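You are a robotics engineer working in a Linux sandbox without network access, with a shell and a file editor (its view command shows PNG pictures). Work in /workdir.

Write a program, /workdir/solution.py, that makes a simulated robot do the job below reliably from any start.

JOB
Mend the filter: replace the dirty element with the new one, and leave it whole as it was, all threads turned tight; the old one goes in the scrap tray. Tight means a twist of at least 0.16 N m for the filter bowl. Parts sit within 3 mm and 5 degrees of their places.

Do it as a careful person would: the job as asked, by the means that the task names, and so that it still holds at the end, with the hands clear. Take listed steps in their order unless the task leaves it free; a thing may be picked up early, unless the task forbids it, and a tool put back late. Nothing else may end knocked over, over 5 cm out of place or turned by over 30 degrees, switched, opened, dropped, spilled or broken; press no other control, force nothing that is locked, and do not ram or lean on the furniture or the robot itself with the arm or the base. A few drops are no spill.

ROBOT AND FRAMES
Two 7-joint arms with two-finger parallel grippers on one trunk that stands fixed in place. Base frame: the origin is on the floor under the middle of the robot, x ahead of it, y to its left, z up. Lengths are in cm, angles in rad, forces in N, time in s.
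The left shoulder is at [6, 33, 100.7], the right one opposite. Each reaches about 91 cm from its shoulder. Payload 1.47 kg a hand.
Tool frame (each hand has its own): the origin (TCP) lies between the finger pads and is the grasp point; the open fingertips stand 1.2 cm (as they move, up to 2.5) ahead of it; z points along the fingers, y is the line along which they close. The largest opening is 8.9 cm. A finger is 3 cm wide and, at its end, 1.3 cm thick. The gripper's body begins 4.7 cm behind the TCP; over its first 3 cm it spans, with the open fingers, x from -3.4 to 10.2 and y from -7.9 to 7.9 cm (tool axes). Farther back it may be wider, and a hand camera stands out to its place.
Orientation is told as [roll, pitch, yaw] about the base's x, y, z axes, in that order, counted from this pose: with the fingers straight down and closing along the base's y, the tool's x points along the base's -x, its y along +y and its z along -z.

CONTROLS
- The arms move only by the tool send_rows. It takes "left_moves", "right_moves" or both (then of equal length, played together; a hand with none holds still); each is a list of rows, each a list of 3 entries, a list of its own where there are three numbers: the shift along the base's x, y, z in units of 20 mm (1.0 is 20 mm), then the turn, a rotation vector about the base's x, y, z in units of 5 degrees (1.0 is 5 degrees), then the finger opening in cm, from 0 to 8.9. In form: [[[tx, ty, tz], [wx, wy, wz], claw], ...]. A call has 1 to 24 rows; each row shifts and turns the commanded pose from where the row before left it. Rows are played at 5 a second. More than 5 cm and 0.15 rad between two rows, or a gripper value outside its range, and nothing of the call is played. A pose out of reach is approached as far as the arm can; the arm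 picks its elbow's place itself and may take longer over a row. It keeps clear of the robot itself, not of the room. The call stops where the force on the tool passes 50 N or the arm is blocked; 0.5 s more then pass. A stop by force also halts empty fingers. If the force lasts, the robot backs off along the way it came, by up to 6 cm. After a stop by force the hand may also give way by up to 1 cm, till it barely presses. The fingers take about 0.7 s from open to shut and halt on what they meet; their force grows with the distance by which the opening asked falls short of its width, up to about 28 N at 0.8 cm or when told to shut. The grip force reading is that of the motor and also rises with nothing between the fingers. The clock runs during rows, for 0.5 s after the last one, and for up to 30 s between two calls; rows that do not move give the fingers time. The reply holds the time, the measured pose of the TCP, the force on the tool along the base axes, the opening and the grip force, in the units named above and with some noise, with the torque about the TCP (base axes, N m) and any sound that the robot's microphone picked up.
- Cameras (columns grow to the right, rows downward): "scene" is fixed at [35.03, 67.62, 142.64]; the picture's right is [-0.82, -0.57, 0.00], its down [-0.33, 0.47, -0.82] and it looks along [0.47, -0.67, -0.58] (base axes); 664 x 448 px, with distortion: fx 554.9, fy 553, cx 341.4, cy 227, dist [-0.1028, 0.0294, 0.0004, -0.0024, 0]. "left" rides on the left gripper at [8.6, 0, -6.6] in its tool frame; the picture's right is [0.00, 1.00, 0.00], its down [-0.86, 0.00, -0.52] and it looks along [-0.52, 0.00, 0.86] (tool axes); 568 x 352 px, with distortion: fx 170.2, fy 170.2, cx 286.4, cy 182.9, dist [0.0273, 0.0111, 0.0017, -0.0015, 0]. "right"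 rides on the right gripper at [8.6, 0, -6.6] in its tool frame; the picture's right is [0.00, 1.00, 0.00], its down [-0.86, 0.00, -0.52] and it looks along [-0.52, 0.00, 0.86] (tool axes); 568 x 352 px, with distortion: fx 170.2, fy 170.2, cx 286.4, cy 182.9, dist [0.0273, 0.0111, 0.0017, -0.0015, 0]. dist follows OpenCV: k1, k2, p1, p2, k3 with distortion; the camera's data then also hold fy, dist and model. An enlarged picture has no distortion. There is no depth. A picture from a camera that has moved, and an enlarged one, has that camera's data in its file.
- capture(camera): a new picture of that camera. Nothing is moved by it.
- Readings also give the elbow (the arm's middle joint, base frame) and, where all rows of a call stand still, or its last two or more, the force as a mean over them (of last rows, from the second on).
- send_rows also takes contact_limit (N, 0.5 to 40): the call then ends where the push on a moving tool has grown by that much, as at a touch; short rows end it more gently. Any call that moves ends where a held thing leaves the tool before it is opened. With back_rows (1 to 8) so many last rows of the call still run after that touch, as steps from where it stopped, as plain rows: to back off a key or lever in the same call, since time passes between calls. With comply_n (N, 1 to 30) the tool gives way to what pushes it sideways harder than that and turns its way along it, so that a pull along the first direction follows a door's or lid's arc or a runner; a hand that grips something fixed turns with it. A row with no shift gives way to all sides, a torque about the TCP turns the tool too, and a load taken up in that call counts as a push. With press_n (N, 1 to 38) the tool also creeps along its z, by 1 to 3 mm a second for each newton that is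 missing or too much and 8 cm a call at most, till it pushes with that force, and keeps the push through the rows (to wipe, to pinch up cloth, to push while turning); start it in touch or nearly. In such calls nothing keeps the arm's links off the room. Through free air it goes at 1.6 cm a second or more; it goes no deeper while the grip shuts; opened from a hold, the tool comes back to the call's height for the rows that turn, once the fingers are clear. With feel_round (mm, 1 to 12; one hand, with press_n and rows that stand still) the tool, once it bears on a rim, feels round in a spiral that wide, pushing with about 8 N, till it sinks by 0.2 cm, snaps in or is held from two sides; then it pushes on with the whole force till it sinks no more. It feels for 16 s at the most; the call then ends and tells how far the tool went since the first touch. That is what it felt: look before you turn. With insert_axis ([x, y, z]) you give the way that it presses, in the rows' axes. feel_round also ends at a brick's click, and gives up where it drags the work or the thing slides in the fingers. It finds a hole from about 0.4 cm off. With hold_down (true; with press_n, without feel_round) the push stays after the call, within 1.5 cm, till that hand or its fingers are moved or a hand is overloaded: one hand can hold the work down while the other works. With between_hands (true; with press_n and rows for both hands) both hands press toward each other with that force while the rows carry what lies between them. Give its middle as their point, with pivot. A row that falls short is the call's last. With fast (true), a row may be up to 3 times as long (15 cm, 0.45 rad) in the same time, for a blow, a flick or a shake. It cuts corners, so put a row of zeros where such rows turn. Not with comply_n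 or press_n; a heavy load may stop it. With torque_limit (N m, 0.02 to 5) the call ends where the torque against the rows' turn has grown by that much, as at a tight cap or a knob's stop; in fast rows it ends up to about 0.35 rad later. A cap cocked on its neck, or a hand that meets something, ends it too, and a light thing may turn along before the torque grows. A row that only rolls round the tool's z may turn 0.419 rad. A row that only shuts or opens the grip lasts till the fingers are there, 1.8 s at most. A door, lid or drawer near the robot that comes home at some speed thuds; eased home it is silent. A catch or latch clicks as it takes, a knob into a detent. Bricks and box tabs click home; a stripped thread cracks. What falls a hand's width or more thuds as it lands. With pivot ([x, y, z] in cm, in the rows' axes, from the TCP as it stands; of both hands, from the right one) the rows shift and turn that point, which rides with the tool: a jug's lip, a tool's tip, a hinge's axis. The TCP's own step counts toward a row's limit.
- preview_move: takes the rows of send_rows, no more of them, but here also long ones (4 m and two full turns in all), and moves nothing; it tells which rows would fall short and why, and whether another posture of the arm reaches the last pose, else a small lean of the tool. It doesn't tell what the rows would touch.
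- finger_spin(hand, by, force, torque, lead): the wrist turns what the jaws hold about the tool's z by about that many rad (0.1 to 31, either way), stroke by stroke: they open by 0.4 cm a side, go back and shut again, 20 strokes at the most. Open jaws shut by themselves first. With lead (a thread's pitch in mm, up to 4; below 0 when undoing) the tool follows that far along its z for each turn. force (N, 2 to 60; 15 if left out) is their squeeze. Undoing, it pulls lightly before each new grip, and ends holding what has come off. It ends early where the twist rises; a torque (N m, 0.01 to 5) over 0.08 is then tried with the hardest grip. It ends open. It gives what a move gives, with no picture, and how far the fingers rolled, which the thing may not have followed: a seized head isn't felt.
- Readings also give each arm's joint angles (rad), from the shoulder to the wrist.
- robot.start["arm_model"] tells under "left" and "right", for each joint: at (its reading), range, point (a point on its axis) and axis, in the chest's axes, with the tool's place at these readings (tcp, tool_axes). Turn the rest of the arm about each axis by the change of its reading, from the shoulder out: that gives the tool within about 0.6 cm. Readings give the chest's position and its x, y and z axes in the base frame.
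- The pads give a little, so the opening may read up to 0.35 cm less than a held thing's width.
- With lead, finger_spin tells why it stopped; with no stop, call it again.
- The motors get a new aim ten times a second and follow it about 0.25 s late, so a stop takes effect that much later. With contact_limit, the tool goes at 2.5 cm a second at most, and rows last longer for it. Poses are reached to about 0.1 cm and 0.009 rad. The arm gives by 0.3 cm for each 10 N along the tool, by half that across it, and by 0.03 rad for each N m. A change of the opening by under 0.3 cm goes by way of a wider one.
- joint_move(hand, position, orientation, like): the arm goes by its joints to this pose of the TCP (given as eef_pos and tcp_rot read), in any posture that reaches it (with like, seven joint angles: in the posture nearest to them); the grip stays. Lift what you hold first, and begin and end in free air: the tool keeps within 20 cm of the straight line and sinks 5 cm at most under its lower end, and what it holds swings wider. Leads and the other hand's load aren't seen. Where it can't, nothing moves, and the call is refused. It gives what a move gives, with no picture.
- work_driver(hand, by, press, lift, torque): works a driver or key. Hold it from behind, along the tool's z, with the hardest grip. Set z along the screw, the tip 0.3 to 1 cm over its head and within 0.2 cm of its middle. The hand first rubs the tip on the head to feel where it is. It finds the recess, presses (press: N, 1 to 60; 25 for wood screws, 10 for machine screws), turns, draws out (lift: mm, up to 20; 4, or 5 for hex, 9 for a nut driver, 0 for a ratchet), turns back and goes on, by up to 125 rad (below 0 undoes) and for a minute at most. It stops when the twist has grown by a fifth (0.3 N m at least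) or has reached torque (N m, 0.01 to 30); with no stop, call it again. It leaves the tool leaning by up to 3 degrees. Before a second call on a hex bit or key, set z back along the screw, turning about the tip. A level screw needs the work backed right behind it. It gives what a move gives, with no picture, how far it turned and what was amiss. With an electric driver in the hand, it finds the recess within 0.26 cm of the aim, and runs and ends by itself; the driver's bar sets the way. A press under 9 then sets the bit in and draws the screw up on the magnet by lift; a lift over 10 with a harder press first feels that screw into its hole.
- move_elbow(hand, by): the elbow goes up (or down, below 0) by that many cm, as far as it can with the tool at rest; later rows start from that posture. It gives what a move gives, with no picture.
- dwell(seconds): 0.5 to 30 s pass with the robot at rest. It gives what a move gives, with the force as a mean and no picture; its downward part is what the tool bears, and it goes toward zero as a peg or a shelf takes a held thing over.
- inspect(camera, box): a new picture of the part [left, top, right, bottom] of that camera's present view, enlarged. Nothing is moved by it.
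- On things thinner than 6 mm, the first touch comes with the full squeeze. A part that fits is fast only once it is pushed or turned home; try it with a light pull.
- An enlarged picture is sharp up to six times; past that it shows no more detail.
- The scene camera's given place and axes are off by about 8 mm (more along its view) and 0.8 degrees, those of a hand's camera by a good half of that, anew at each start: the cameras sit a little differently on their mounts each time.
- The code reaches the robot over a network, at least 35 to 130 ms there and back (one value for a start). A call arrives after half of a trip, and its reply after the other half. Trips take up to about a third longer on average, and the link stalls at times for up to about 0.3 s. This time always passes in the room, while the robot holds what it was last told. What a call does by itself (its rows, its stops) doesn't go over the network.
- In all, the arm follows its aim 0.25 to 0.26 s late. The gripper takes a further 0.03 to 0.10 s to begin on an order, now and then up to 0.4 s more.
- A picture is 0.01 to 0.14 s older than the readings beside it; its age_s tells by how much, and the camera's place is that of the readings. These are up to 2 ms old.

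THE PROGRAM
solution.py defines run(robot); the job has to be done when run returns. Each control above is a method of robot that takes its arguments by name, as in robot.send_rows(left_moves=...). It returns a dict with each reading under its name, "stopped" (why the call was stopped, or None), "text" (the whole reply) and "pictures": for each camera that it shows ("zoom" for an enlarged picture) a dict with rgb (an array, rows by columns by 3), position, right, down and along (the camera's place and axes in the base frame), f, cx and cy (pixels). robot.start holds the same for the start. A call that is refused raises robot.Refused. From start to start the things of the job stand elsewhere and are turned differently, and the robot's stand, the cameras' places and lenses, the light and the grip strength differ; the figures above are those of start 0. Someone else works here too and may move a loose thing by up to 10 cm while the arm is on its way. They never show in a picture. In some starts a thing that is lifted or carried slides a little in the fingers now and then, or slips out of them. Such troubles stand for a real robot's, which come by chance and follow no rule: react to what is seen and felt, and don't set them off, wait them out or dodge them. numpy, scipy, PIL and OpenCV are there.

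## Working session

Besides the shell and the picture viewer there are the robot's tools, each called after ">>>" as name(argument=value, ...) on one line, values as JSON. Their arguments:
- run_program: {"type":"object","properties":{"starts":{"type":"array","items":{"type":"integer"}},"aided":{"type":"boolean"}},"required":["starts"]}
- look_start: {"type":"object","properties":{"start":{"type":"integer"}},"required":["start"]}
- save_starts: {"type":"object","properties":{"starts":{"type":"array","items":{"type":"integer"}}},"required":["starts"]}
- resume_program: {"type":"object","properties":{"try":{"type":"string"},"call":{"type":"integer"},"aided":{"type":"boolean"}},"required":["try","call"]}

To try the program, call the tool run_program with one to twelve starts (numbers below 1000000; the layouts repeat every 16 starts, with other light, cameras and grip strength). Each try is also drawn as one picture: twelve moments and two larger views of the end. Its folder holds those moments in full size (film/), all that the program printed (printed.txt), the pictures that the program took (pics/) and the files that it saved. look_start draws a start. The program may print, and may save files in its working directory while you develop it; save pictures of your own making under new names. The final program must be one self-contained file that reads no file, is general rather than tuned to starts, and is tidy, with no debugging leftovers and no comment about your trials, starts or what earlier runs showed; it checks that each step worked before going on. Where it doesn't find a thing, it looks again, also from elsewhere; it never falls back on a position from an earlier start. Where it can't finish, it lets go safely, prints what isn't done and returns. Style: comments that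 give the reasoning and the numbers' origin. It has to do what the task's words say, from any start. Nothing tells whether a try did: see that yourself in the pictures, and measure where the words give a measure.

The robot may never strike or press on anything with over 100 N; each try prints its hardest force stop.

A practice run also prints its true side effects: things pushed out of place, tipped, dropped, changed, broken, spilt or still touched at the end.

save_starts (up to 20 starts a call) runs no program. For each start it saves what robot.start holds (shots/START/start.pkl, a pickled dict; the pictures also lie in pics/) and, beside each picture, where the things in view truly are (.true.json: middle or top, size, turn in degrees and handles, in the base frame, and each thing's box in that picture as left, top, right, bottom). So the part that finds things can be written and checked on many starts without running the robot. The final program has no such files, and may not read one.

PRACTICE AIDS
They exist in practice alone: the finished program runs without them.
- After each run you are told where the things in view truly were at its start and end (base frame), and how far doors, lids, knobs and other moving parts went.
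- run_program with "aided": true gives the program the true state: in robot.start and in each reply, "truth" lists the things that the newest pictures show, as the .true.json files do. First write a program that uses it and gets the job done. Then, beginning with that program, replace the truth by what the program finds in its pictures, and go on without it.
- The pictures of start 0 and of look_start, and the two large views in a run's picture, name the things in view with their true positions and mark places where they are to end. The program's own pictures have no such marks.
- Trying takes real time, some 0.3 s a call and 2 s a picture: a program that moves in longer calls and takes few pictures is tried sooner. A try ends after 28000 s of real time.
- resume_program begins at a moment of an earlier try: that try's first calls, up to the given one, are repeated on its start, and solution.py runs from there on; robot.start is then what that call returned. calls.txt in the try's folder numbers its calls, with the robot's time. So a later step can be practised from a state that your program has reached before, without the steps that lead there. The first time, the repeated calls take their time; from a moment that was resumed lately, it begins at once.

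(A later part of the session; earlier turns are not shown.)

```bash
cd /workdir && wc -l src/*.py && cat build.sh && cat src/a_head.py src/b_things.py
```

```text
  142 src/a_head.py
   51 src/b_things.py
  304 src/c_vision.py
  218 src/d_hand.py
  322 src/e_bench.py
  476 src/f_job.py
 1513 total
#!/bin/bash
# build.sh [extra dev files...]
cd /workdir; cat src/*.py "$@" > solution.py; python3 -m pyflakes solution.py 2>/dev/null | head; python3 -c "import ast;ast.parse(open('solution.py').read())"; wc -l solution.py
"""Replace the element of a vacuum filter.

The bowl is unscrewed and stood on the bench, the dirty element goes into the
scrap tray, the new one onto the spigot, and the bowl is screwed on again.
Every part is found with the hand cameras by fitting its outline, is looked at
again just before it is touched, and is set down by touch.

Lengths are in cm, angles in rad, forces in N and twists in N m; all are in the
base frame unless said otherwise.
"""
import itertools
import math
from collections import namedtuple

import cv2
import numpy as np
from scipy import ndimage
from scipy.spatial.transform import Rotation

UP = np.array([0.0, 0.0, 1.0])
TURN = 2 * math.pi


class Failed(Exception):
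    """A step cannot be finished."""


class Upset(Exception):
    """A part has left the fingers or a move was stopped: look again and go on from there."""


# ---------------------------------------------------------------------------
# Geometry
# ---------------------------------------------------------------------------

def norm(v):
    return np.linalg.norm(v, axis=-1)


def unit(v):
    return v / np.maximum(norm(v), 1e-9)[..., None]


def dot(a, b):
    return np.sum(a * b, axis=-1)


def apart(a, b):
    """Horizontal distance."""
    return norm((a - b)[..., :2])


def level(angle):
    """The horizontal unit vector with this bearing."""
    return np.stack([np.cos(angle), np.sin(angle), np.zeros_like(angle)], -1)


def bearing(v):
    return math.atan2(v[1], v[0])


def wrap(angle, period=TURN):
    return (angle + period / 2) % period - period / 2


def at_height(p, z):
    return np.array([p[0], p[1], z])


def rotation(vector):
    return Rotation.from_rotvec(vector).as_matrix()


def swing(a, b):
    """The shortest rotation vector that turns direction a into direction b."""
    normal = np.cross(a, b + [1e-7, 0, 0])
    return unit(normal) * math.atan2(norm(normal), dot(a, b))


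def grid(*ranges):
    """All combinations of the values, one to a row."""
    return np.stack(np.meshgrid(*ranges, indexing="ij"), -1).reshape(-1, len(ranges))


def around(reach, step):
    count = round(reach / step)
    return np.arange(-count, count + 1) * step


class Frame(namedtuple("Frame", "origin axes")):
    """A pose. A part's origin is the middle of its foot and its z points to its top."""

    @property
    def z(self):
        return self.axes[:, 2]

    @property
    def yaw(self):
        return bearing(self.axes[:, 0])

    def place(self, points):
        return self.origin + np.asarray(points) @ self.axes.T

    def __matmul__(self, inner):
        return Frame(self.place(inner.origin), self.axes @ inner.axes)

    def inverse(self):
        return Frame(-self.origin @ self.axes, self.axes.T)

    def shifted(self, by):
        return Frame(self.origin + by, self.axes)

    def turned(self, vector, pivot=None):
        pivot = self.origin if pivot is None else pivot
        turn = rotation(vector)
        return Frame(pivot + turn @ (self.origin - pivot), turn @ self.axes)

    def moved_to(self, origin, z):
        return Frame(origin, rotation(swing(self.z, z)) @ self.axes)


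def upright(foot, yaw=0.0):
    return Frame(foot, rotation(UP * yaw))


Box = namedtuple("Box", "frame low high")


def distance(points, boxes):
    """From each point to the nearest box; below zero inside one."""
    nearest = np.full(points.shape[:-1], np.inf)
    for frame, low, high in boxes:
        local = (points - frame.origin) @ frame.axes
        out = np.maximum(low - local, local - high)
        nearest = np.minimum(nearest, norm(np.maximum(out, 0)) + np.minimum(out.max(-1), 0))
    return nearest


def fill(low, high, step=2.0):
    """Points all through a box, its corners among them."""
    return grid(*[np.linspace(a, b, math.ceil(abs(b - a) / step) + 1) for a, b in zip(low, high)])


# ---------------------------------------------------------------------------
# The things of the job; their sizes were measured in enlarged pictures
# ---------------------------------------------------------------------------

# Each part is a cylinder with two coloured bands, and is known by their four rims. A rim has
# a height over the foot, a radius, and the side (+1 is up) on which its band lies; an outer
# rim also bounds an end face.
Rim = namedtuple("Rim", "height radius side outer")
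# holds: how far over the foot the TCP may grip it, the usual place first.
Shape = namedtuple("Shape", "name length radius colour rims holds")

BOWL = Shape("bowl", 9.0, 2.7, "black",
             (Rim(0.04, 2.74, 1, True), Rim(1.5, 2.6, -1, False),
              Rim(6.54, 2.62, 1, False), Rim(7.2, 2.69, -1, True)), (5.1, 3.7, 2.2, 0.8))
CAPS = (Rim(0.0, 1.55, 1, True), Rim(0.42, 1.45, -1, False),
        Rim(4.5, 1.54, 1, False), Rim(4.87, 1.54, -1, True))
NEW = Shape("new element", 5.0, 1.55, "bright blue", CAPS, (3.3, 4.2, 5.2, 5.9))
OLD = Shape("dirty element", 5.0, 1.55, "dull blue", CAPS, NEW.holds)

# The step in a colour's layer (see View.layer) that makes a clear edge: about a third of
# that between a band and the grey bench.
EDGE = {"black": 0.35, "bright blue": 0.18, "dull blue": 0.08}

BOWL_SEAT = 4.5     # the tight bowl's foot, over the bench
BOSS_TOP = 5.5      # the brass boss, on which an element stands
SPIGOT_TOP = 7.1
PITCH = 0.2         # of the bowl's thread
THREAD_TURNS = 3
TRAY_SIZE = np.array([14.0, 11.0])
TRAY_RIM = 3.5
TRAY_FLOOR = 0.4

# The fixed machine as boxes (low corner, high corner). The origin is on the bench under the
# filter's axis, and x points from there squarely at the motor.
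MACHINE = np.array([
    [(-4.0, -6.0, 0), (4.0, 6.0, 0.5)],             # the filter's plate
    [(-3.3, -4.0, 0), (3.3, 4.0, BOWL_SEAT)],       # its head
    [(-1.0, -7.0, 0), (1.0, 5.5, 3.6)],             # its ports
    [(-2.2, -2.2, 0), (2.2, 2.2, BOSS_TOP)],
    [(-0.7, -0.7, 0), (0.7, 0.7, SPIGOT_TOP)],
    [(-0.7, -10.0, 0), (1.1, -7.0, 3.4)],           # the hose, a quarter circle
    [(0.2, -12.0, 0), (2.7, -10.0, 3.4)],
    [(2.0, -13.8, 0), (8.0, -11.8, 3.4)],
    [(7.0, -20.0, 0), (17.0, 7.0, 0.5)],            # the pump's plate
    [(7.7, -17.2, 0), (16.3, 5.3, 9.5)],            # motor and pump
    [(10.5, -16.5, 0), (13.8, -10.3, 16.4)],        # gauge
    [(20.0, -80.0, 0), (60.0, 80.0, 27.0)],         # the card stands behind the pump: keep out
])
MOTOR = np.array([12.0, -2.0, 4.8])                 # the middle of the blue motor
```

```bash
cd /workdir && cat src/c_vision.py
```

```text
# ---------------------------------------------------------------------------
# Seeing
# ---------------------------------------------------------------------------

def finger_boxes(opening):
    """The fingers and their links as (low, high) corners in the tool frame."""
    # The tips swing forward as they shut, from 1.2 to 2.5 cm ahead of the TCP.
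    tip = 2.5 - 1.3 * (opening / 8.9) ** 2
    gap = opening / 2
    one = np.array([[(-1.5, gap, -2.5), (1.5, gap + 1.3, tip)],
                    [(-1.8, gap + 0.3, -7.0), (1.8, gap + 3.3, -1.2)]])
    return np.concatenate([one, one * (1, -1, 1)])


class View:
    """A hand camera's picture, with the camera's place corrected by the hand's calibration."""

    def __init__(self, picture, hand):
        self.picture, self.hand = picture, hand
        self.tool, self.opening = hand.tool, hand.width
        self.told = Frame(np.array(picture["position"], float),
                          np.array([picture[k] for k in ("right", "down", "along")], float).T)
        self.layers = {}

    @property
    def camera(self):
        return self.told @ self.hand.mount

    def project(self, points):
        """Column and row of each point."""
        pic, camera = self.picture, self.camera
        local = (points - camera.origin) @ camera.axes
        depth = np.maximum(local[..., 2], 1e-3)
        x, y = np.clip(local[..., 0] / depth, -3, 3), np.clip(local[..., 1] / depth, -3, 3)
        if "dist" in pic:
            k1, k2, p1, p2, k3 = pic["dist"]
            r2 = x * x + y * y
            gain = 1 + r2 * (k1 + r2 * (k2 + r2 * k3))
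            x, y = (x * gain + 2 * p1 * x * y + p2 * (r2 + 2 * x * x),
                    y * gain + 2 * p2 * x * y + p1 * (r2 + 2 * y * y))
        return pic["f"] * x + pic["cx"], pic.get("fy", pic["f"]) * y + pic["cy"]

    def pixel(self, point):
        """The size of a pixel at that point."""
        return max(dot(point - self.camera.origin, self.camera.z), 1.0) / self.picture["f"]

    def layer(self, colour):
        """How much each pixel has of the colour, as ratios, which the light hardly changes."""
        if colour not in self.layers:
            smooth = cv2.GaussianBlur(self.picture["rgb"].astype(np.float32), (0, 0), 0.7)
            r, g, b = smooth.transpose(2, 0, 1)
            # The added 15 and 30 keep the grain of dark pixels down.
            if colour == "black":
                self.layers[colour] = -np.log((r + g + b) / 3 + 15)
            elif colour == "red":
                self.layers[colour] = (r - (g + b) / 2) / (r + (g + b) / 2 + 30)
            else:
                self.layers[colour] = (b - r) / (b + r + 30)
        return self.layers[colour]

    def sample(self, image, points):
        column, row = self.project(points)
        return ndimage.map_coordinates(image, [row, column], order=1, cval=np.nan)

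    def sees(self, points):
        """Which points are in the picture and not behind the gripper."""
        column, row = self.project(points)
        rows, columns = self.picture["rgb"].shape[:2]
        seen = (column > 2) & (column < columns - 3) & (row > 2) & (row < rows - 3)
        eye = self.tool.inverse().place(self.camera.origin)
        ray = self.tool.inverse().place(points) - eye + 1e-9
        for low, high in [*finger_boxes(self.opening), ((-3.4, -8, -12), (3.4, 8, -4.7))]:
            a, b = (low - eye) / ray, (high - eye) / ray
            enter, leave = np.minimum(a, b).max(-1), np.maximum(a, b).min(-1)
            seen &= (enter > leave) | (enter > 1) | (leave < 0)
        return seen


def outline(shape, foot, axis, eye, count):
    """Points on the edges of a part's bands as seen from the eye, for one pose or many.

    Also gives, for each, the direction across the edge into the band, and whether it shows.
    """
    foot, axis = foot[..., None, :], axis[..., None, :]
    above = dot(eye - foot, axis)
    aside = eye - foot - above[..., None] * axis + 1e-6
    toward = unit(aside)
    across = np.cross(axis, toward)
    # The wall shows as far round as the line of sight grazes it; end on, it does not show.
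    graze = np.arccos(np.minimum(1, shape.radius / norm(aside)))
    wall = graze > 0.4
    spread = np.linspace(-1, 1, count)
    points, normals, shown = [], [], []
    for rim in shape.rims:
        # Of an end that faces the eye the far half is an edge; of other rims the near half.
        face = rim.outer & ((above - rim.height) * rim.side < 0)
        angle = np.where(face, math.pi + spread * (math.pi - graze), spread * graze * 0.85)
        radial = np.cos(angle)[..., None] * toward + np.sin(angle)[..., None] * across
        point = foot + rim.height * axis + rim.radius * radial
        normal = unit(np.cross(np.cross(axis, radial), point - eye))
        points.append(point)
        normals.append(normal * np.sign(dot(normal, rim.side * axis - rim.outer * radial))[..., None])
        shown.append(np.broadcast_to(face | wall, angle.shape))
    flanks = np.repeat([-1, 1], count // 8)
    share = np.tile(np.linspace(0, 1, count // 8 + 2)[1:-1], 2)[:, None]
    for low, high in (shape.rims[:2], shape.rims[2:]):
        angle = graze * flanks
        radial = np.cos(angle)[..., None] * toward + np.sin(angle)[..., None] * across
        height = low.height + share * (high.height - low.height)
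        points.append(foot + height * axis + max(low.radius, high.radius) * radial)
        normals.append(-radial)
        shown.append(np.broadcast_to(wall, angle.shape))
    return np.concatenate(points, -2), np.concatenate(normals, -2), np.concatenate(shown, -1)


def contrast(view, shape, feet, axes, offset):
    """For many poses, how well the picture steps into the part's colour along their outline."""
    layer, scores = view.layer(shape.colour), []
    for first in range(0, len(feet), 4000):
        batch = slice(first, first + 4000)
        points, normals, shown = outline(shape, feet[batch], axes[batch], view.camera.origin, 9)
        step = view.sample(layer, points + offset * normals) - view.sample(layer, points - offset * normals)
        step = np.nan_to_num(np.tanh(step / EDGE[shape.colour])) * shown
        # A lone ring, seen end on, is weaker evidence than a whole outline.
        scores.append(step.sum(-1) / np.maximum(shown.sum(-1), 18))
    return np.concatenate(scores)


def edges(view, shape, pose, reach):
    """Search across the outline for the picture's edges.

    Gives the outline's points in sight, their normals, and how far along these an edge lies
    (nan where there is none).
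    """
    points, normals, shown = outline(shape, pose.origin, pose.z, view.camera.origin, 32)
    shown = shown & view.sees(points)
    points, normals = points[shown], normals[shown]
    step = view.pixel(middle(shape, pose)) / 2
    steps = around(max(reach, 3 * step) + 4 * step, step)
    profile = view.sample(view.layer(shape.colour), points[:, None] + steps[:, None] * normals[:, None])
    rise = np.nan_to_num(profile[:, 8:] - profile[:, :-8]) / EDGE[shape.colour]
    steps = steps[4:-4]
    # Take the nearest strong rise, and place it by its centre of weight.
    peak = np.argmax(np.tanh(rise / 3) * np.exp(-0.5 * (steps / steps[-1]) ** 2), axis=1)
    near = np.abs(np.arange(len(steps)) - peak[:, None]) <= 4
    strength = (rise * near).max(1, initial=0)
    weight = np.maximum(rise - 0.5 * strength[:, None], 0) * near + 1e-9
    shift = (weight * steps).sum(1) / weight.sum(1)
    return points, normals, np.where(strength > 0.5, shift, np.nan)


def middle(shape, pose):
    return pose.origin + pose.z * shape.length / 2


def play(shift, turn=(0, 0, 0), axes=np.eye(3)):
    """How far a pose may be off: likely shifts along and turns about the axes, as six twists."""
    return np.diag([*shift, *turn]) @ np.kron(np.eye(2), axes.T)


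def fit(views, shape, pose, free, calibrate=False):
    """Move a part's pose, within its play, until its outline lies on the edges in the views.

    With calibrate, the camera's place on the hand is fitted too. Gives the pose and the share
    of the outline that lies on an edge.
    """
    hand = views[0].hand
    # A hand camera is off by about 0.5 cm and 0.008 rad.
    loose = play((0.5,) * 3, (0.008,) * 3) * calibrate
    # Unknowns, each in units of its likely size: 6 of the part, 6 of the camera, and 1 for
    # blur, which makes all bands look wider or narrower (by some 0.03 cm).
    total = np.zeros(13)
    for reach in (0.4, 0.25, 0.15, 0.1, 0.1):
        slopes, shifts = [], []
        for view in views:
            points, normals, shift = edges(view, shape, pose, reach)
            eye, axes = view.camera
            by_part = np.hstack([normals, np.cross(points - middle(shape, pose), normals)])
            by_camera = -np.hstack([normals @ axes, np.cross(points - eye, normals) @ axes])
            slopes.append(np.hstack([by_part @ free.T, by_camera @ loose, np.full((len(shift), 1), 0.03)]))
            shifts.append(shift)
        slopes, shifts = np.concatenate(slopes), np.concatenate(shifts)
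        found = ~np.isnan(shifts)
        slopes, shifts = slopes[found], shifts[found]
        change = np.zeros(13)
        total[12] = 0
        for _ in range(5):
            # Stray edges count for little. Neighbours err alike, so each counts as 0.15 cm off.
            weight = 1 / (1 + ((shifts - slopes @ change) / (reach / 3)) ** 2) / 0.15 ** 2
            change = np.linalg.solve(slopes.T @ (slopes * weight[:, None]) + np.eye(13),
                                     slopes.T @ (weight * shifts) - total)
        total += change
        twist, correction = change[:6] @ free, change[6:12] @ loose
        pose = pose.turned(twist[3:], middle(shape, pose)).shifted(twist[:3])
        hand.mount = hand.mount @ Frame(correction[:3], rotation(correction[3:]))
    close = np.abs(shifts - slopes @ change) < max(0.06, views[0].pixel(middle(shape, pose)))
    return pose, close.sum() / max(len(found), 40)


def align(view, shape, pose, free):
    """The pose within the play whose outline has the most contrast: a start for fit."""
    scatter = np.random.default_rng(0).uniform(-1, 1, (3000, 6)) @ free
    # All over the play at first, and then ever closer round the best so far.
    for spread, offset in ((1.3, 0.25), (0.5, 0.15), (0.2, 0.15)):
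        axes = Rotation.from_rotvec(spread * scatter[:, 3:]).apply(pose.z)
        feet = middle(shape, pose) + spread * scatter[:, :3] - axes * shape.length / 2
        best = np.argmax(contrast(view, shape, feet, axes, offset))
        pose = pose.moved_to(feet[best], axes[best])
    return pose


def has_colour(view, shape, pose):
    """Whether the bands in that pose have this part's colour, which alone tells the elements apart.

    In the blue layer the new one's caps read 0.4 to 0.55, and the dirty one's up to 0.25.
    """
    points, normals, shown = outline(shape, pose.origin, pose.z, view.camera.origin, 32)
    within = (points + 0.15 * normals)[shown & view.sees(points)]
    blue = np.nanmedian(view.sample(view.layer("bright blue"), within))
    return blue > 0.3 if shape is NEW else blue < 0.35


def candidates(view, shape, middles, axes, count):
    """The best few poses with one of these middles and one of these axes, no two near each other."""
    middles = middles[view.sees(middles)]
    if not len(middles):
        return
    middles, axes = np.repeat(middles, len(axes), 0), np.tile(axes, (len(middles), 1))
    feet = middles - axes * shape.length / 2
    scores = contrast(view, shape, feet, axes, 0.3)
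    for _ in range(count):
        best = np.argmax(scores)
        if scores[best] < 0.25:
            return
        yield upright(feet[best]).moved_to(feet[best], axes[best])
        scores[apart(middles, middles[best]) < shape.radius] = 0


def turned_to_fin(view, pose):
    """The standing bowl's pose, turned the shorter way so that its x runs along the fin on its top.

    From above, the fin's long edges are the strongest straight lines on the cap.
    """
    top = pose.origin + UP * (BOWL.length - 0.4)
    if unit(view.camera.origin - top)[2] < 0.6:
        return pose
    angles = np.radians(np.arange(0, 180, 0.5))[:, None, None]
    points = top + around(1.6, 0.1)[:, None] * level(angles) + around(1.3, 0.05)[:, None, None] * level(angles + TURN / 4)
    steps = np.diff(view.sample(view.layer("black"), points).mean(2), axis=1)
    along = angles.ravel()[np.argmax(np.nan_to_num(steps ** 2).sum(1))]
    return pose.turned(UP * wrap(along - pose.yaw, math.pi))


def filled_hull(points, size):
    """A picture of that size that is 1 within the hull of the points (column, row) and else 0."""
    image = np.zeros(size, np.float32)
    if len(points):
        cv2.fillConvexPoly(image, cv2.convexHull(np.array(points, np.int32)), 1.0)
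    return image


def largest_piece(mask):
    labels, _ = ndimage.label(mask)
    return mask & (labels == np.argmax(np.bincount(labels[mask], minlength=1)))


def red_patch(view):
    """The largest red patch, filled out to its hull: the tray with its label and contents."""
    red = (view.layer("red") > 0.25).astype(np.uint8)
    contours, _ = cv2.findContours(red, cv2.RETR_EXTERNAL, cv2.CHAIN_APPROX_SIMPLE)
    # A finger may cut the tray in two, so all pieces of some size count.
    least = max([60] + [cv2.contourArea(c) / 8 for c in contours])
    return filled_hull([point for c in contours if cv2.contourArea(c) >= least for point in c], red.shape)


def tray_in(view, benches):
    """The tray's pose, or None. Of several heights of the bench, the one that fits best is taken.

    A spot belongs to the tray if both the bench there and the rim over it fall into the red
    patch. At the right height these spots make a rectangle of the tray's size.
    """
    patch = red_patch(view)
    # The walls slope a little, so the floor is smaller than the rim.
    widened = ndimage.maximum_filter(patch, 5)
    spots = view.tool.origin * (1, 1, 0) + grid(around(40, 0.4), around(56, 0.4), [0])
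    best, least = None, 1.5
    for bench in benches:
        inside = spots[view.sample(patch, spots + (bench + TRAY_RIM) * UP) > 0.5]
        inside = inside[view.sample(widened, inside + bench * UP) > 0.5]
        if len(inside) < 100:
            continue
        centre, size, degrees = cv2.minAreaRect(inside[:, :2].astype(np.float32))
        misfit = norm(np.sort(size)[::-1] - TRAY_SIZE)
        if misfit < least:
            yaw = math.radians(degrees + (90 if size[0] < size[1] else 0))
            best, least = upright(at_height(centre, bench), yaw), misfit
    if best and len(benches) > 1:
        # A tray that is partly out of sight looks smaller, and would give a wrong height.
        x, y = TRAY_SIZE / 2 + 1
        if not view.sees(best.place(grid((-x, x), (-y, y), (0, TRAY_RIM)))).all():
            return None
    return best
```

```bash
cd /workdir && cat src/d_hand.py
```

```text
# ---------------------------------------------------------------------------
# Moving
# ---------------------------------------------------------------------------

OPEN = 8.9
FINGERS_DOWN = np.diag([-1.0, 1.0, -1.0])
# From the arm model: the wrist joint lies 24.7 cm behind the TCP and 7.6 cm off the tool's
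# axis, and at most 64.9 cm from the shoulder; 0.4 cm of that is kept in reserve.
WRIST_BACK, WRIST_ASIDE, ARM_LENGTH = 24.7, 7.6, 64.5
# A hand's twist is its yaw counted from the arm's heading. The last joint ends near twists of
# 0 and a full turn, where the camera is on the robot's side.
LEAST_TWIST = 0.4

Load = namedtuple("Load", "shape pose")     # what a hand holds, in its tool frame


def hand_points(*openings):
    """Points all through the hand in its tool frame: fingers, body, camera and wrist."""
    boxes = [((-3.4, -6.0, -8.0), (3.4, 6.0, -4.7)),
             ((3.4, -5.0, -8.0), (10.2, 5.0, -4.7)),
             ((-4.5, -4.5, -28.0), (4.5, 4.5, -10.0))]
    points = [fill(low, high, 2.5) for low, high in boxes]
    points += [fill(low, high, 1.5) for opening in openings for low, high in finger_boxes(opening)]
    return np.concatenate(points)


def part_box(shape, pose):
    r = shape.radius
    return Box(pose, np.array([-r, -r, 0]), np.array([r, r, shape.length]))


def part_points(shape, pose):
    """Points round the part's wall."""
    angle, height = grid(np.arange(12) * TURN / 12, np.linspace(0, shape.length, 5)).T
    return pose.place(shape.radius * level(angle) + height[:, None] * UP)


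class Hand:
    """One arm with its gripper and camera."""

    def __init__(self, robot, side):
        self.robot, self.side = robot, side
        self.shoulder = np.add(robot.start["arm_model"][side]["point"][0], robot.start["chest position"])
        self.mount = upright(np.zeros(3))   # the camera's true place, in the frame that is told
        self.opening, self.load = OPEN, None
        # Of the two twists that have the camera looking away from the robot, the one at which
        # an elbow that stands out to the side leaves the last joint more travel.
        self.plain = LEAST_TWIST if side == "left" else TURN - LEAST_TWIST
        self.read(robot.start)
        self.aim = self.tool                # the commanded pose, from which rows count

    def read(self, reply):
        value = {name: np.array(reply[f"{self.side}_{name}"], float)
                 for name in ("eef_pos", "tcp_rot", "grip_width", "torque", "joint angles")}
        turn = Rotation.from_euler("xyz", value["tcp_rot"]).as_matrix()
        self.tool = Frame(value["eef_pos"], turn @ FINGERS_DOWN)
        self.width, self.torque = float(value["grip_width"]), value["torque"]
        # Where a lean straightens the wrist, the arm swings its elbow round, and the first
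        # joint runs toward its end at 3.05 rad.
        self.cramped = abs(value["joint angles"][0]) > 2.0

    # Poses

    def heading(self, point):
        return bearing(point - self.shoulder)

    def pose(self, point, twist, lean=0.0):
        """The fingers down, or leaning so far that they point away from the shoulder."""
        heading = self.heading(point)
        flat = Frame(point, rotation(UP * (heading + twist)) @ FINGERS_DOWN)
        return flat.turned(lean * np.cross(-UP, level(heading)))

    def twist(self, tool=None):
        tool = tool or self.aim
        flat = tool.turned(swing(tool.z, -UP))
        return (bearing(-flat.axes[:, 0]) - self.heading(tool.origin)) % TURN

    def rest_pose(self, twist):
        """Ahead of its own shoulder, out of the other arm's way."""
        return self.pose(self.shoulder + (36, 0, 5), twist)

    def overreach(self, tool):
        wrist = tool.origin - WRIST_BACK * tool.z - self.shoulder
        aside = norm(np.cross(wrist, tool.z))
        return math.hypot(dot(wrist, tool.z), aside - WRIST_ASIDE) - ARM_LENGTH

    def reaches(self, tool):
        # A sideways lean takes up some of the last joint's travel.
        sideways = abs(np.cross(tool.z, level(self.heading(tool.origin)))[2])
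        least = LEAST_TWIST - 0.1 + 0.6 * sideways
        return self.overreach(tool) < 0 and least < self.twist(tool) < TURN - least

    def within_reach(self, tool):
        """The pose, leaned as far as the reach asks about the foot of what is held."""
        pivot = tool.place(self.load.pose.origin) if self.load else tool.origin
        hinge = unit(np.cross(tool.z, tool.origin - self.shoulder))
        for _ in range(4):
            tool = tool.turned(hinge * np.clip(self.overreach(tool) / WRIST_BACK, 0, 0.25), pivot)
        return tool

    def way(self, start, goal, step):
        """Poses along a straight line, with the wrist turning the way that its travel allows."""
        twists = np.array([self.twist(start), self.twist(goal)])
        leans = np.array([swing(-UP, start.z), swing(-UP, goal.z)])
        turn = abs(twists[1] - twists[0]) + norm(leans[1] - leans[0])
        count = max(1, math.ceil(norm(goal.origin - start.origin) / step), math.ceil(turn / 0.14))
        poses = []
        for share in np.arange(1, count + 1) / count:
            mix = np.array([1 - share, share])
            flat = self.pose(mix @ [start.origin, goal.origin], mix @ twists)
            poses.append(self.within_reach(flat.turned(mix @ leans)))
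        return poses

    # Moves

    def unfold(self):
        """Go to rest with the elbow up, the posture that leaves the joints the most travel."""
        rest = self.rest_pose(self.plain)
        angles = Rotation.from_matrix(rest.axes @ FINGERS_DOWN).as_euler("xyz")
        self.read(self.robot.joint_move(hand=self.side, position=rest.origin.tolist(), orientation=angles.tolist(),
                                        like=[0, -0.3, 0, 2, 0, 1.4, LEAST_TWIST - math.pi]))
        self.aim = rest

    def play(self, poses, most_turn=0.145, **options):
        """Go through the poses, a row each; True if a stop that the options ask for ended that."""
        rows = []
        for pose in poses:
            shift = pose.origin - self.aim.origin
            turn = Rotation.from_matrix(pose.axes @ self.aim.axes.T).as_rotvec()
            count = max(1, math.ceil(norm(shift) / 4.8), math.ceil(norm(turn) / most_turn))
            rows += count * [[(shift / 2 / count).tolist(), (np.degrees(turn) / 5 / count).tolist(), self.opening]]
            self.aim = pose
        for first in range(0, len(rows), 24):
            reply = self.robot.send_rows(**{f"{self.side}_moves": rows[first:first + 24]}, **options)
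            self.read(reply)
            if reply["stopped"]:
                break
        miss = self.aim.inverse() @ self.tool
        short = norm(miss.origin) > 1.5 or Rotation.from_matrix(miss.axes).magnitude() > 0.08
        ended = reply["stopped"] or "press_n" in options
        # Friction in the joints leaves the tool up to 0.3 cm off; more means that the aim has changed.
        if ended or short or norm(miss.origin) > 0.5:
            self.aim = self.tool
        if self.load and not self.holds():
            raise Upset(f"the {self.load.shape.name} has left the fingers")
        if (ended and not options) or (short and not ended):
            raise Upset(f"the {self.side} hand did not get where it was sent")
        return bool(reply["stopped"])

    def move(self, goal):
        """Through free air: at 20 cm/s, or 12 cm/s with a load."""
        if norm(goal.origin - self.aim.origin) + norm((goal.axes - self.aim.axes).ravel()) > 0.005:
            self.play(self.way(self.aim, goal, 2.4 if self.load else 4.0))

    def probe(self, rise, limit=4, step=0.5):
        """Straight up or down, until the push grows by the limit; True if it did."""
        return self.play(self.way(self.aim, self.aim.shifted(UP * rise), step), contact_limit=limit)

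    def creep_to(self, goal):
        """Go to the pose, and take out what the joints' friction leaves of the way."""
        self.move(goal)
        for _ in range(3):
            error = goal.origin - self.tool.origin
            if norm(error * (1, 1, 0.4)) < 0.1:
                break
            self.play([self.aim.shifted(error)] * 3)

    def roll(self, angle, rise=0.0, step=0.28, **options):
        """Turn about the vertical through the TCP; True if it was stopped."""
        count = math.ceil(abs(angle) / step)
        shares = np.arange(1, count + 1) / count
        return self.play([self.aim.turned(UP * angle * s).shifted(UP * rise * s) for s in shares], 0.4, **options)

    def set_fingers(self, opening):
        self.opening, self.load = opening, None
        self.play([self.aim] * 3)

    def grip(self, shape):
        """Shut the fingers; True if they hold something of the part's width."""
        self.set_fingers(0.0)
        # The pads give by up to 0.35 cm.
        return -0.6 < self.width - 2 * shape.radius < 0.4

    def holds(self):
        return self.width > 2 * self.load.shape.radius - 1

    def take_on(self, shape, pose):
        """Note the part as held; the fingers have centred and squared it between them as they shut."""
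        held = self.tool.inverse() @ pose
        self.load = Load(shape, held.moved_to(held.origin * (1, 0, 1), unit(held.z * (1, 0, 1))))

    def twist_felt(self):
        """The twist on the tool about the vertical; one reading is off by about 0.03 N m."""
        readings = []
        for _ in range(4):
            self.read(self.robot.dwell(seconds=0.5))
            readings.append(self.torque[2])
        return np.mean(readings)

    # Pictures

    def look(self):
        # The arm swings on for a moment after a move, and a picture is older than its pose.
        self.read(self.robot.dwell(seconds=0.5))
        return View(self.robot.capture(camera=self.side)["pictures"][self.side], self)

    def enlarge(self, wide, shape, pose):
        """An enlarged picture of the part of the wide one that has the pose in it, or None."""
        centre = middle(shape, pose)
        if not wide.sees(centre):
            return None
        points = part_points(shape, pose)
        spots = np.array(wide.project(points + 1.5 * unit(points - centre)))
        low = np.maximum(spots.min(1), 0).astype(int).tolist()
        high = np.minimum(spots.max(1) + 1, wide.picture["rgb"].shape[1::-1]).astype(int).tolist()
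        return View(self.robot.inspect(camera=self.side, box=low + high)["pictures"]["zoom"], self)
```

```bash
cd /workdir && cat src/e_bench.py
```

```text
# ---------------------------------------------------------------------------
# What stands where, and which ways are free
# ---------------------------------------------------------------------------

# Where a part is to go: the point under it; from how high to feel the way down; what it costs to
# lay the part down there, not stand it up; how far short of the point it may touch and yet rest
# safely; the most lean of the hand; how deep the part sinks into its seat, if that is one; and
# its yaw, if that matters. A part that seems up to 2.5 cm short has slid in the fingers, as
# anything that could lie under it is over 3 cm high.
Goal = namedtuple("Goal", "point hover lying slack lean entry yaw", defaults=(np.inf, 2.5, 1.15, 0.0, None))

# Leans of the hand: none for a plain grip from above, small ones to gain reach, and large ones to
# stand a lying part up.
LEANS = (0.0, 0.15, -0.15, 0.3, -0.3, 0.45, -0.45, 0.6, -0.6, 0.8, -0.8, 1.05, -1.05)
DRAG = 4.8      # a part that rolls under the fingertips goes half as far, and stays under their 3 cm


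def stands(pose):
    return pose.z[2] > 0.9


def on_end(pose):
    return abs(pose.z[2]) > 0.9


def same_place(shape, a, b, within):
    return apart(middle(shape, a), middle(shape, b)) < within and dot(a.z, b.z) > 0.97


def directions(shape, slants):
    """Axes for the part at these angles over the level, 15 degrees from one to the next."""
    # An element is the same from both ends.
    bearings = level(np.arange(0, TURN if shape is BOWL else math.pi, TURN / 24))
    return np.concatenate([math.cos(slant) * bearings + math.sin(slant) * UP for slant in slants])


class Bench:
    """What has been seen of the bench and the things on it."""

    def __init__(self, tray):
        self.tray = tray
        self.height = tray.origin[2]
        self.machine = None     # its frame, once the filter and the motor are found
        self.spots = None       # a square of points round the filter, 1 cm apart, ...
        self.room = None        # ... how far each is from anything that is not bare bench ...
        self.inside = None      # ... and how far within the bench's edge
        self.parts = {}         # the last known pose of each part

    def map(self, views):
        """Place the machine by the bowl on it and the motor behind it, and note the bare bench."""
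        foot = self.parts[BOWL].origin - BOWL_SEAT * UP
        self.height = foot[2]
        self.tray = tray_in(views[-1], [self.height]) or self.tray
        side = around(45, 1.0)
        self.spots = foot + grid(side, side, [0]).reshape(len(side), -1, 3)
        near = apart(self.spots, foot) < 17.5
        bare, blue = np.zeros((2, *near.shape), bool)
        for view in views:
            seen = view.sees(self.spots)
            colours = np.stack([view.sample(view.layer(c), self.spots) for c in ("bright blue", "red", "black")], -1)
            # Most of what is seen near the filter is bench; shadows may halve its brightness.
            bare |= seen & np.all(np.abs(colours - np.median(colours[seen & near], 0)) < (0.1, 0.1, 0.7), -1)
            blue |= view.sample(view.layer("bright blue"), self.spots + MOTOR[2] * UP) > 0.35
        self.room = ndimage.distance_transform_edt(bare)
        top = ndimage.binary_dilation(largest_piece(self.room > 2), iterations=2)
        self.inside = ndimage.distance_transform_edt(filled_hull(np.argwhere(top.T), top.shape))
        # The floor is blue too, but lies farther from the filter than the motor.
        motor = self.spots[largest_piece(blue & near)]
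        if not len(motor):
            raise Failed("the pump was not found")
        self.machine = upright(foot, bearing(motor.mean(0) - foot) - bearing(MOTOR))

    def inland(self, points):
        """How far within the bench's edge the points are; beyond the map it is taken to run on."""
        x, y, _ = np.moveaxis(points - self.spots[0, 0], -1, 0)
        return ndimage.map_coordinates(self.inside, [x, y], order=0, mode="nearest")

    def seat(self, shape):
        """Where the part's foot is when it is home on the filter."""
        return self.machine.origin + UP * (BOWL_SEAT if shape is BOWL else BOSS_TOP)

    def on_filter(self, pose):
        return self.machine is not None and stands(pose) and apart(pose.origin, self.machine.origin) < 1.0

    def in_tray(self, point):
        return np.all(np.abs(self.tray.inverse().place(point)[:2]) < TRAY_SIZE / 2 - 1.0)

    def floor(self, point):
        return self.height + TRAY_FLOOR * self.in_tray(point)

    def gap_round(self, shape, pose):
        """How far a part in this pose is from everything else."""
        return distance(part_points(shape, pose), self.obstacles(shape)).min()

    def resting(self, shape, pose):
        """How a part would rest that is about in this pose, and the play that this leaves."""
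        if self.on_filter(pose):
            return pose.moved_to(self.seat(shape), UP), play((0.1, 0.1, 0.6), (0.02, 0.02, 0))
        if self.machine is None:
            # Only the bowl is sought so early, and the heights are still rough.
            return pose, play((1, 1, 1.5))
        if on_end(pose):
            axis, height, free = unit(pose.z * UP), shape.length / 2, play((1, 1, 0.15))
        else:
            axis, height, free = unit(pose.z * (1, 1, 0)), shape.radius, play((0.7, 0.7, 0.25), (0, 0, 0.2))
        centre = middle(shape, pose)
        flat = pose.moved_to(at_height(centre, self.floor(centre) + height) - axis * shape.length / 2, axis)
        raised = norm(pose.origin - flat.origin) > 0.7
        if self.gap_round(shape, flat) < (1.5 if raised else -0.2):
            # It has no room on the bench, or is off it next to something: it is propped up on that.
            return pose, play((0.9, 0.9, 0.9), (0.2, 0.2, 0.2))
        return flat, free

    def has_room(self, shape, pose):
        """Whether the part could be there, with leeway for errors and for the boxes' corners."""
        if self.machine is None or self.on_filter(pose):
            return True
        points = part_points(shape, pose)
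        return points[:, 2].min() > self.height - 0.8 and distance(points, self.fixtures()).min() > -1.3

    def guesses(self, view, shape):
        """Where the part may be in the picture, the likeliest places first."""
        def points(reach, step, heights):
            below = at_height(view.camera.origin, self.height)
            return below + grid(around(reach, step), around(reach, step), heights)

        if shape in self.parts:
            yield self.parts[shape]
        if self.machine is None:
            yield from candidates(view, shape, points(40, 0.5, [BOWL_SEAT + shape.length / 2]), [UP], 4)
            return
        standing = self.vacant(points(32, 0.4, [shape.length / 2]))
        yield from candidates(view, shape, standing, [UP], 3)
        if not any(self.on_filter(pose) for other, pose in self.parts.items()
                   if other is not shape and shape is not BOWL):
            yield upright(self.seat(shape))
        lying = self.vacant(points(26, 0.6, [shape.radius]))
        yield from candidates(view, shape, lying, directions(shape, [0]), 4)
        if shape is BOWL:
            yield from candidates(view, shape, standing, [-UP], 2)
            askew = self.machine.origin + grid(around(3, 0.5), around(3, 0.5), [9.5, 10.5, 11.5])
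            yield from candidates(view, shape, askew, directions(shape, [0.8, 1.05, 1.3]), 2)
        else:
            # An element may rest on the machine. The bowl's black bands would not show there.
            propped = points(15, 0.6, np.array([2.8, 5.0, 6.8]))
            propped = propped[np.abs(distance(propped, self.obstacles(shape)) - 1.2) < 1.6]
            yield from candidates(view, shape, propped, directions(shape, around(1.2, 0.3)), 6)

    def vacant(self, points):
        """Those of the points that are over the bench and not within the machine or the tray's wall."""
        return points[(self.inland(points) > 0) & (distance(points, self.fixtures()) > 0.3)]

    def obstacles(self, but=None):
        return self.fixtures() + [part_box(shape, pose) for shape, pose in self.parts.items() if shape is not but]

    def fixtures(self):
        boxes = [Box(self.machine, low, high) for low, high in MACHINE if self.machine is not None]
        x, y = TRAY_SIZE / 2
        for low, high in (((-x, y - 0.8), (x, y)), ((-x, -y), (x, 0.8 - y)),
                          ((x - 0.8, -y), (x, y)), ((-x, -y), (0.8 - x, y))):
            boxes.append(Box(self.tray, np.array([*low, 0]), np.array([*high, TRAY_RIM])))
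        return boxes

    def clearance(self, tools, points, but=None):
        """For each pose of the tool, how near these points of it come to anything."""
        placed = np.array([tool.place(points) for tool in tools])
        # The bench's height is well known, so a small gap over it is as good as a wide one.
        over_bench = 4 * (placed[..., 2] - self.height)
        return np.minimum(distance(placed, self.obstacles(but)), over_bench).min(1)

    def free_spot(self, shape):
        """A goal on the bare bench, near the filter and the robot, with room for the hand.

        It is also well away from the edge, over which a part that slips might roll.
        """
        room = np.minimum(self.room, distance(self.spots + 0.4 * UP, self.obstacles(shape)))
        room = np.minimum(room, apart(self.spots, self.tray.origin) - norm(TRAY_SIZE) / 2)
        for other, pose in self.parts.items():
            if other is not shape:
                room = np.minimum(room, apart(self.spots, middle(other, pose)) - 5)
        # Beyond 6.5 cm of room and 13 cm from the edge, more is no gain.
        score = (np.minimum(room, 6.5) + 0.5 * np.minimum(self.inside, 13)
                 - 0.2 * apart(self.spots, self.machine.origin) - 0.1 * norm(self.spots[..., :2]))
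        score[room < shape.radius + 2.5] = -np.inf
        if score.max() == -np.inf:
            raise Failed("there is no free spot on the bench")
        # Feel the way down from over an element's height, in case one has been moved there.
        # Laying the part down costs more than any way of standing it up.
        return Goal(self.spots.reshape(-1, 3)[np.argmax(score)], NEW.length + 1.0, lying=8.0)

    def in_scrap(self):
        return Goal(self.tray.origin + UP * TRAY_FLOOR, TRAY_RIM + 1.5, lying=1.0)

    def note_taken(self, point):
        """Something unseen stands there."""
        self.room = np.minimum(self.room, apart(self.spots, point) - 5)

    def costs(self, hand, tools, shape, liked, openings=None):
        """How awkward each pose is for gripping or letting go of the part; inf if it is unfit.

        Of poses that are otherwise alike, those near the liked twist are better.
        """
        cost = np.full(len(tools), np.inf)
        fit_for = [k for k, tool in enumerate(tools) if hand.reaches(tool)]
        if fit_for:
            points = hand_points(*openings or (opening_for(shape), 2 * shape.radius))
            for k, gap in zip(fit_for, self.clearance([tools[k] for k in fit_for], points, shape)):
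                if gap > 0.2:
                    cost[k] = (2 * norm(swing(-UP, tools[k].z)) + 3 * max(0, 1 - gap / 1.8) ** 2
                               + 0.1 * max(0, hand.overreach(tools[k]) + 3)
                               + 0.03 * abs(hand.twist(tools[k]) - liked))
        return cost

    def best_put(self, hand, load, goal):
        """The cost and the tool's pose of the best way to set the load down at the goal."""
        tool = set_down(Frame(goal.point, FINGERS_DOWN), load, goal.point)
        pose = tool @ load.pose
        if norm(swing(-UP, tool.z)) > goal.lean:
            return np.inf, None
        yaws = wrap(np.arange(24) * TURN / 24)
        tools = [tool.turned(UP * ((goal.yaw or 0) + yaw - pose.yaw), goal.point) for yaw in yaws]
        cost = self.costs(hand, tools, load.shape, hand.twist())
        if goal.yaw is not None:
            # Half a turn round, the bowl's fin lies just the same.
            cost += 3 * np.abs(wrap(yaws, math.pi)) + 0.3 * np.abs(yaws)
        if not stands(pose):
            cost += goal.lying
            if not self.in_tray(goal.point):
                for k in np.flatnonzero(cost < np.inf):
                    cost[k] += self.cost_to_stand(hand, load.shape, tools[k] @ load.pose)
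        return cost.min(), tools[np.argmin(cost)] if cost.min() < np.inf else None

    def cost_to_stand(self, hand, shape, pose):
        """How awkward it is to grip a lying part from the side of its top, so as to stand it up.

        If that cannot be done, the part has to be turned first, which counts as 6.
        """
        tools = [tool for lean in (0.8, -0.8) for tool in self.grasps(shape, pose, lean, shape.holds[0])]
        return self.costs(hand, [tool for tool in tools if dot(tool.z, pose.z) < 0], shape, math.pi).min(initial=6)

    def best_grasp(self, hand, shape, goal):
        """The cost and the tool's pose of the best grip with which the hand can reach the goal.

        Also gives the part's pose, in which either end of an element may count as its foot.
        """
        pose = self.parts[shape]
        poses = [pose]
        if not stands(pose) and shape is not BOWL:
            poses.append(pose.moved_to(pose.origin + shape.length * pose.z, -pose.z))
        # The bowl has to be turned to its yaw, so leave the wrist travel both ways.
        liked = math.pi if shape is BOWL else hand.twist()
        best = np.inf, None, None
        for pose, lean, hold in itertools.product(poses, LEANS, shape.holds):
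            tools = self.grasps(shape, pose, lean, hold)
            cost = self.costs(hand, tools, shape, liked)
            # A deep hold leaves the part room to slide.
            cost += [0.6 * max(0, 4 - between_pads(tool, shape, pose)) for tool in tools]
            for k in np.argsort(cost)[:2]:
                if cost[k] < best[0]:
                    total = cost[k] + self.best_put(hand, Load(shape, tools[k].inverse() @ pose), goal)[0]
                    if total < best[0]:
                        best = total, tools[k], pose
        return best

    def grasps(self, shape, pose, lean, hold):
        """Grips across the part's wall, with the fingers closing level and the hand at that lean."""
        if on_end(pose):
            closing = level(np.arange(24) * TURN / 24)
        else:
            closing = np.outer([1, -1], unit(np.cross(UP, pose.z)))
        tips = fill(*finger_boxes(2 * shape.radius)[0])
        tools = []
        for y in closing:
            z = rotation(y * lean) @ -UP
            tool = Frame(pose.origin + hold * pose.z, np.column_stack([np.cross(y, z), y, z]))
            # Rise until the shut fingertips would pass over one of the machine's plates.
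            short = self.floor(tool.origin) + 0.8 - tool.place(tips)[:, 2].min()
            tool = tool.shifted(UP * max(short, 0))
            # The gripper's body begins 4.7 cm behind the TCP.
            rear = tool.inverse().place(part_points(shape, pose))[:, 2].min()
            if rear > -4.6 and between_pads(tool, shape, pose) > 1.2:
                tools.append(tool)
        return tools

    def best_drag(self, hand, shape):
        """The cost, the tool's pose and the shift with which shut fingertips best drag the part free."""
        pose = self.parts[shape]
        centre, points = middle(shape, pose), part_points(shape, pose)
        ways = level(np.arange(12) * TURN / 12)
        gaps = distance(points + ways[:, None] * DRAG / 2, self.obstacles(shape))
        # Toward the most room, but not toward the bench's edge.
        way = ways[np.argmax(np.minimum(gaps, 4).mean(1) + 0.2 * np.minimum(self.inland(centre + DRAG * ways), 8))]
        over = min(shape.radius / (norm(pose.z[:2]) + 1e-3), shape.length / 2 / (abs(pose.z[2]) + 1e-3))
        tip = centre + over * UP - way * DRAG / 4
        tools = [hand.pose(tip, twist, lean) for twist in np.arange(24) * TURN / 24 for lean in (0, 0.3, 0.6)]
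        tools = [tool.shifted(-2.5 * tool.z) for tool in tools]
        cost = sum(self.costs(hand, [tool.shifted(way * by) for tool in tools], shape, hand.twist(), [0])
                   for by in (0, DRAG))
        return cost.min(), tools[np.argmin(cost)], way * DRAG


def opening_for(shape):
    return 2 * shape.radius + 1.8


def between_pads(tool, shape, pose):
    """How much of the part's length the pads would hold; they are 3 cm wide and about 4 long."""
    x, _, z = tool.inverse().place(pose.origin + np.arange(0.05, shape.length, 0.1)[:, None] * pose.z).T
    return 0.1 * np.sum((np.abs(x) < 1.5) & (z > -1.8) & (z < 2.3))


def set_down(tool, load, point):
    """The tool's pose, turned as little as needed, with which the load rests on the point."""
    shape = load.shape
    axis = (tool @ load.pose).z
    # A part that is held crosswise is laid down; any other is stood up.
    standing = -load.pose.z[2] > math.cos(1.2)
    tool = tool.turned(swing(axis, UP if standing else axis * (1, 1, 0)))
    centre = point + UP * (shape.length / 2 if standing else shape.radius)
    return tool.shifted(centre - middle(shape, tool @ load.pose))
```

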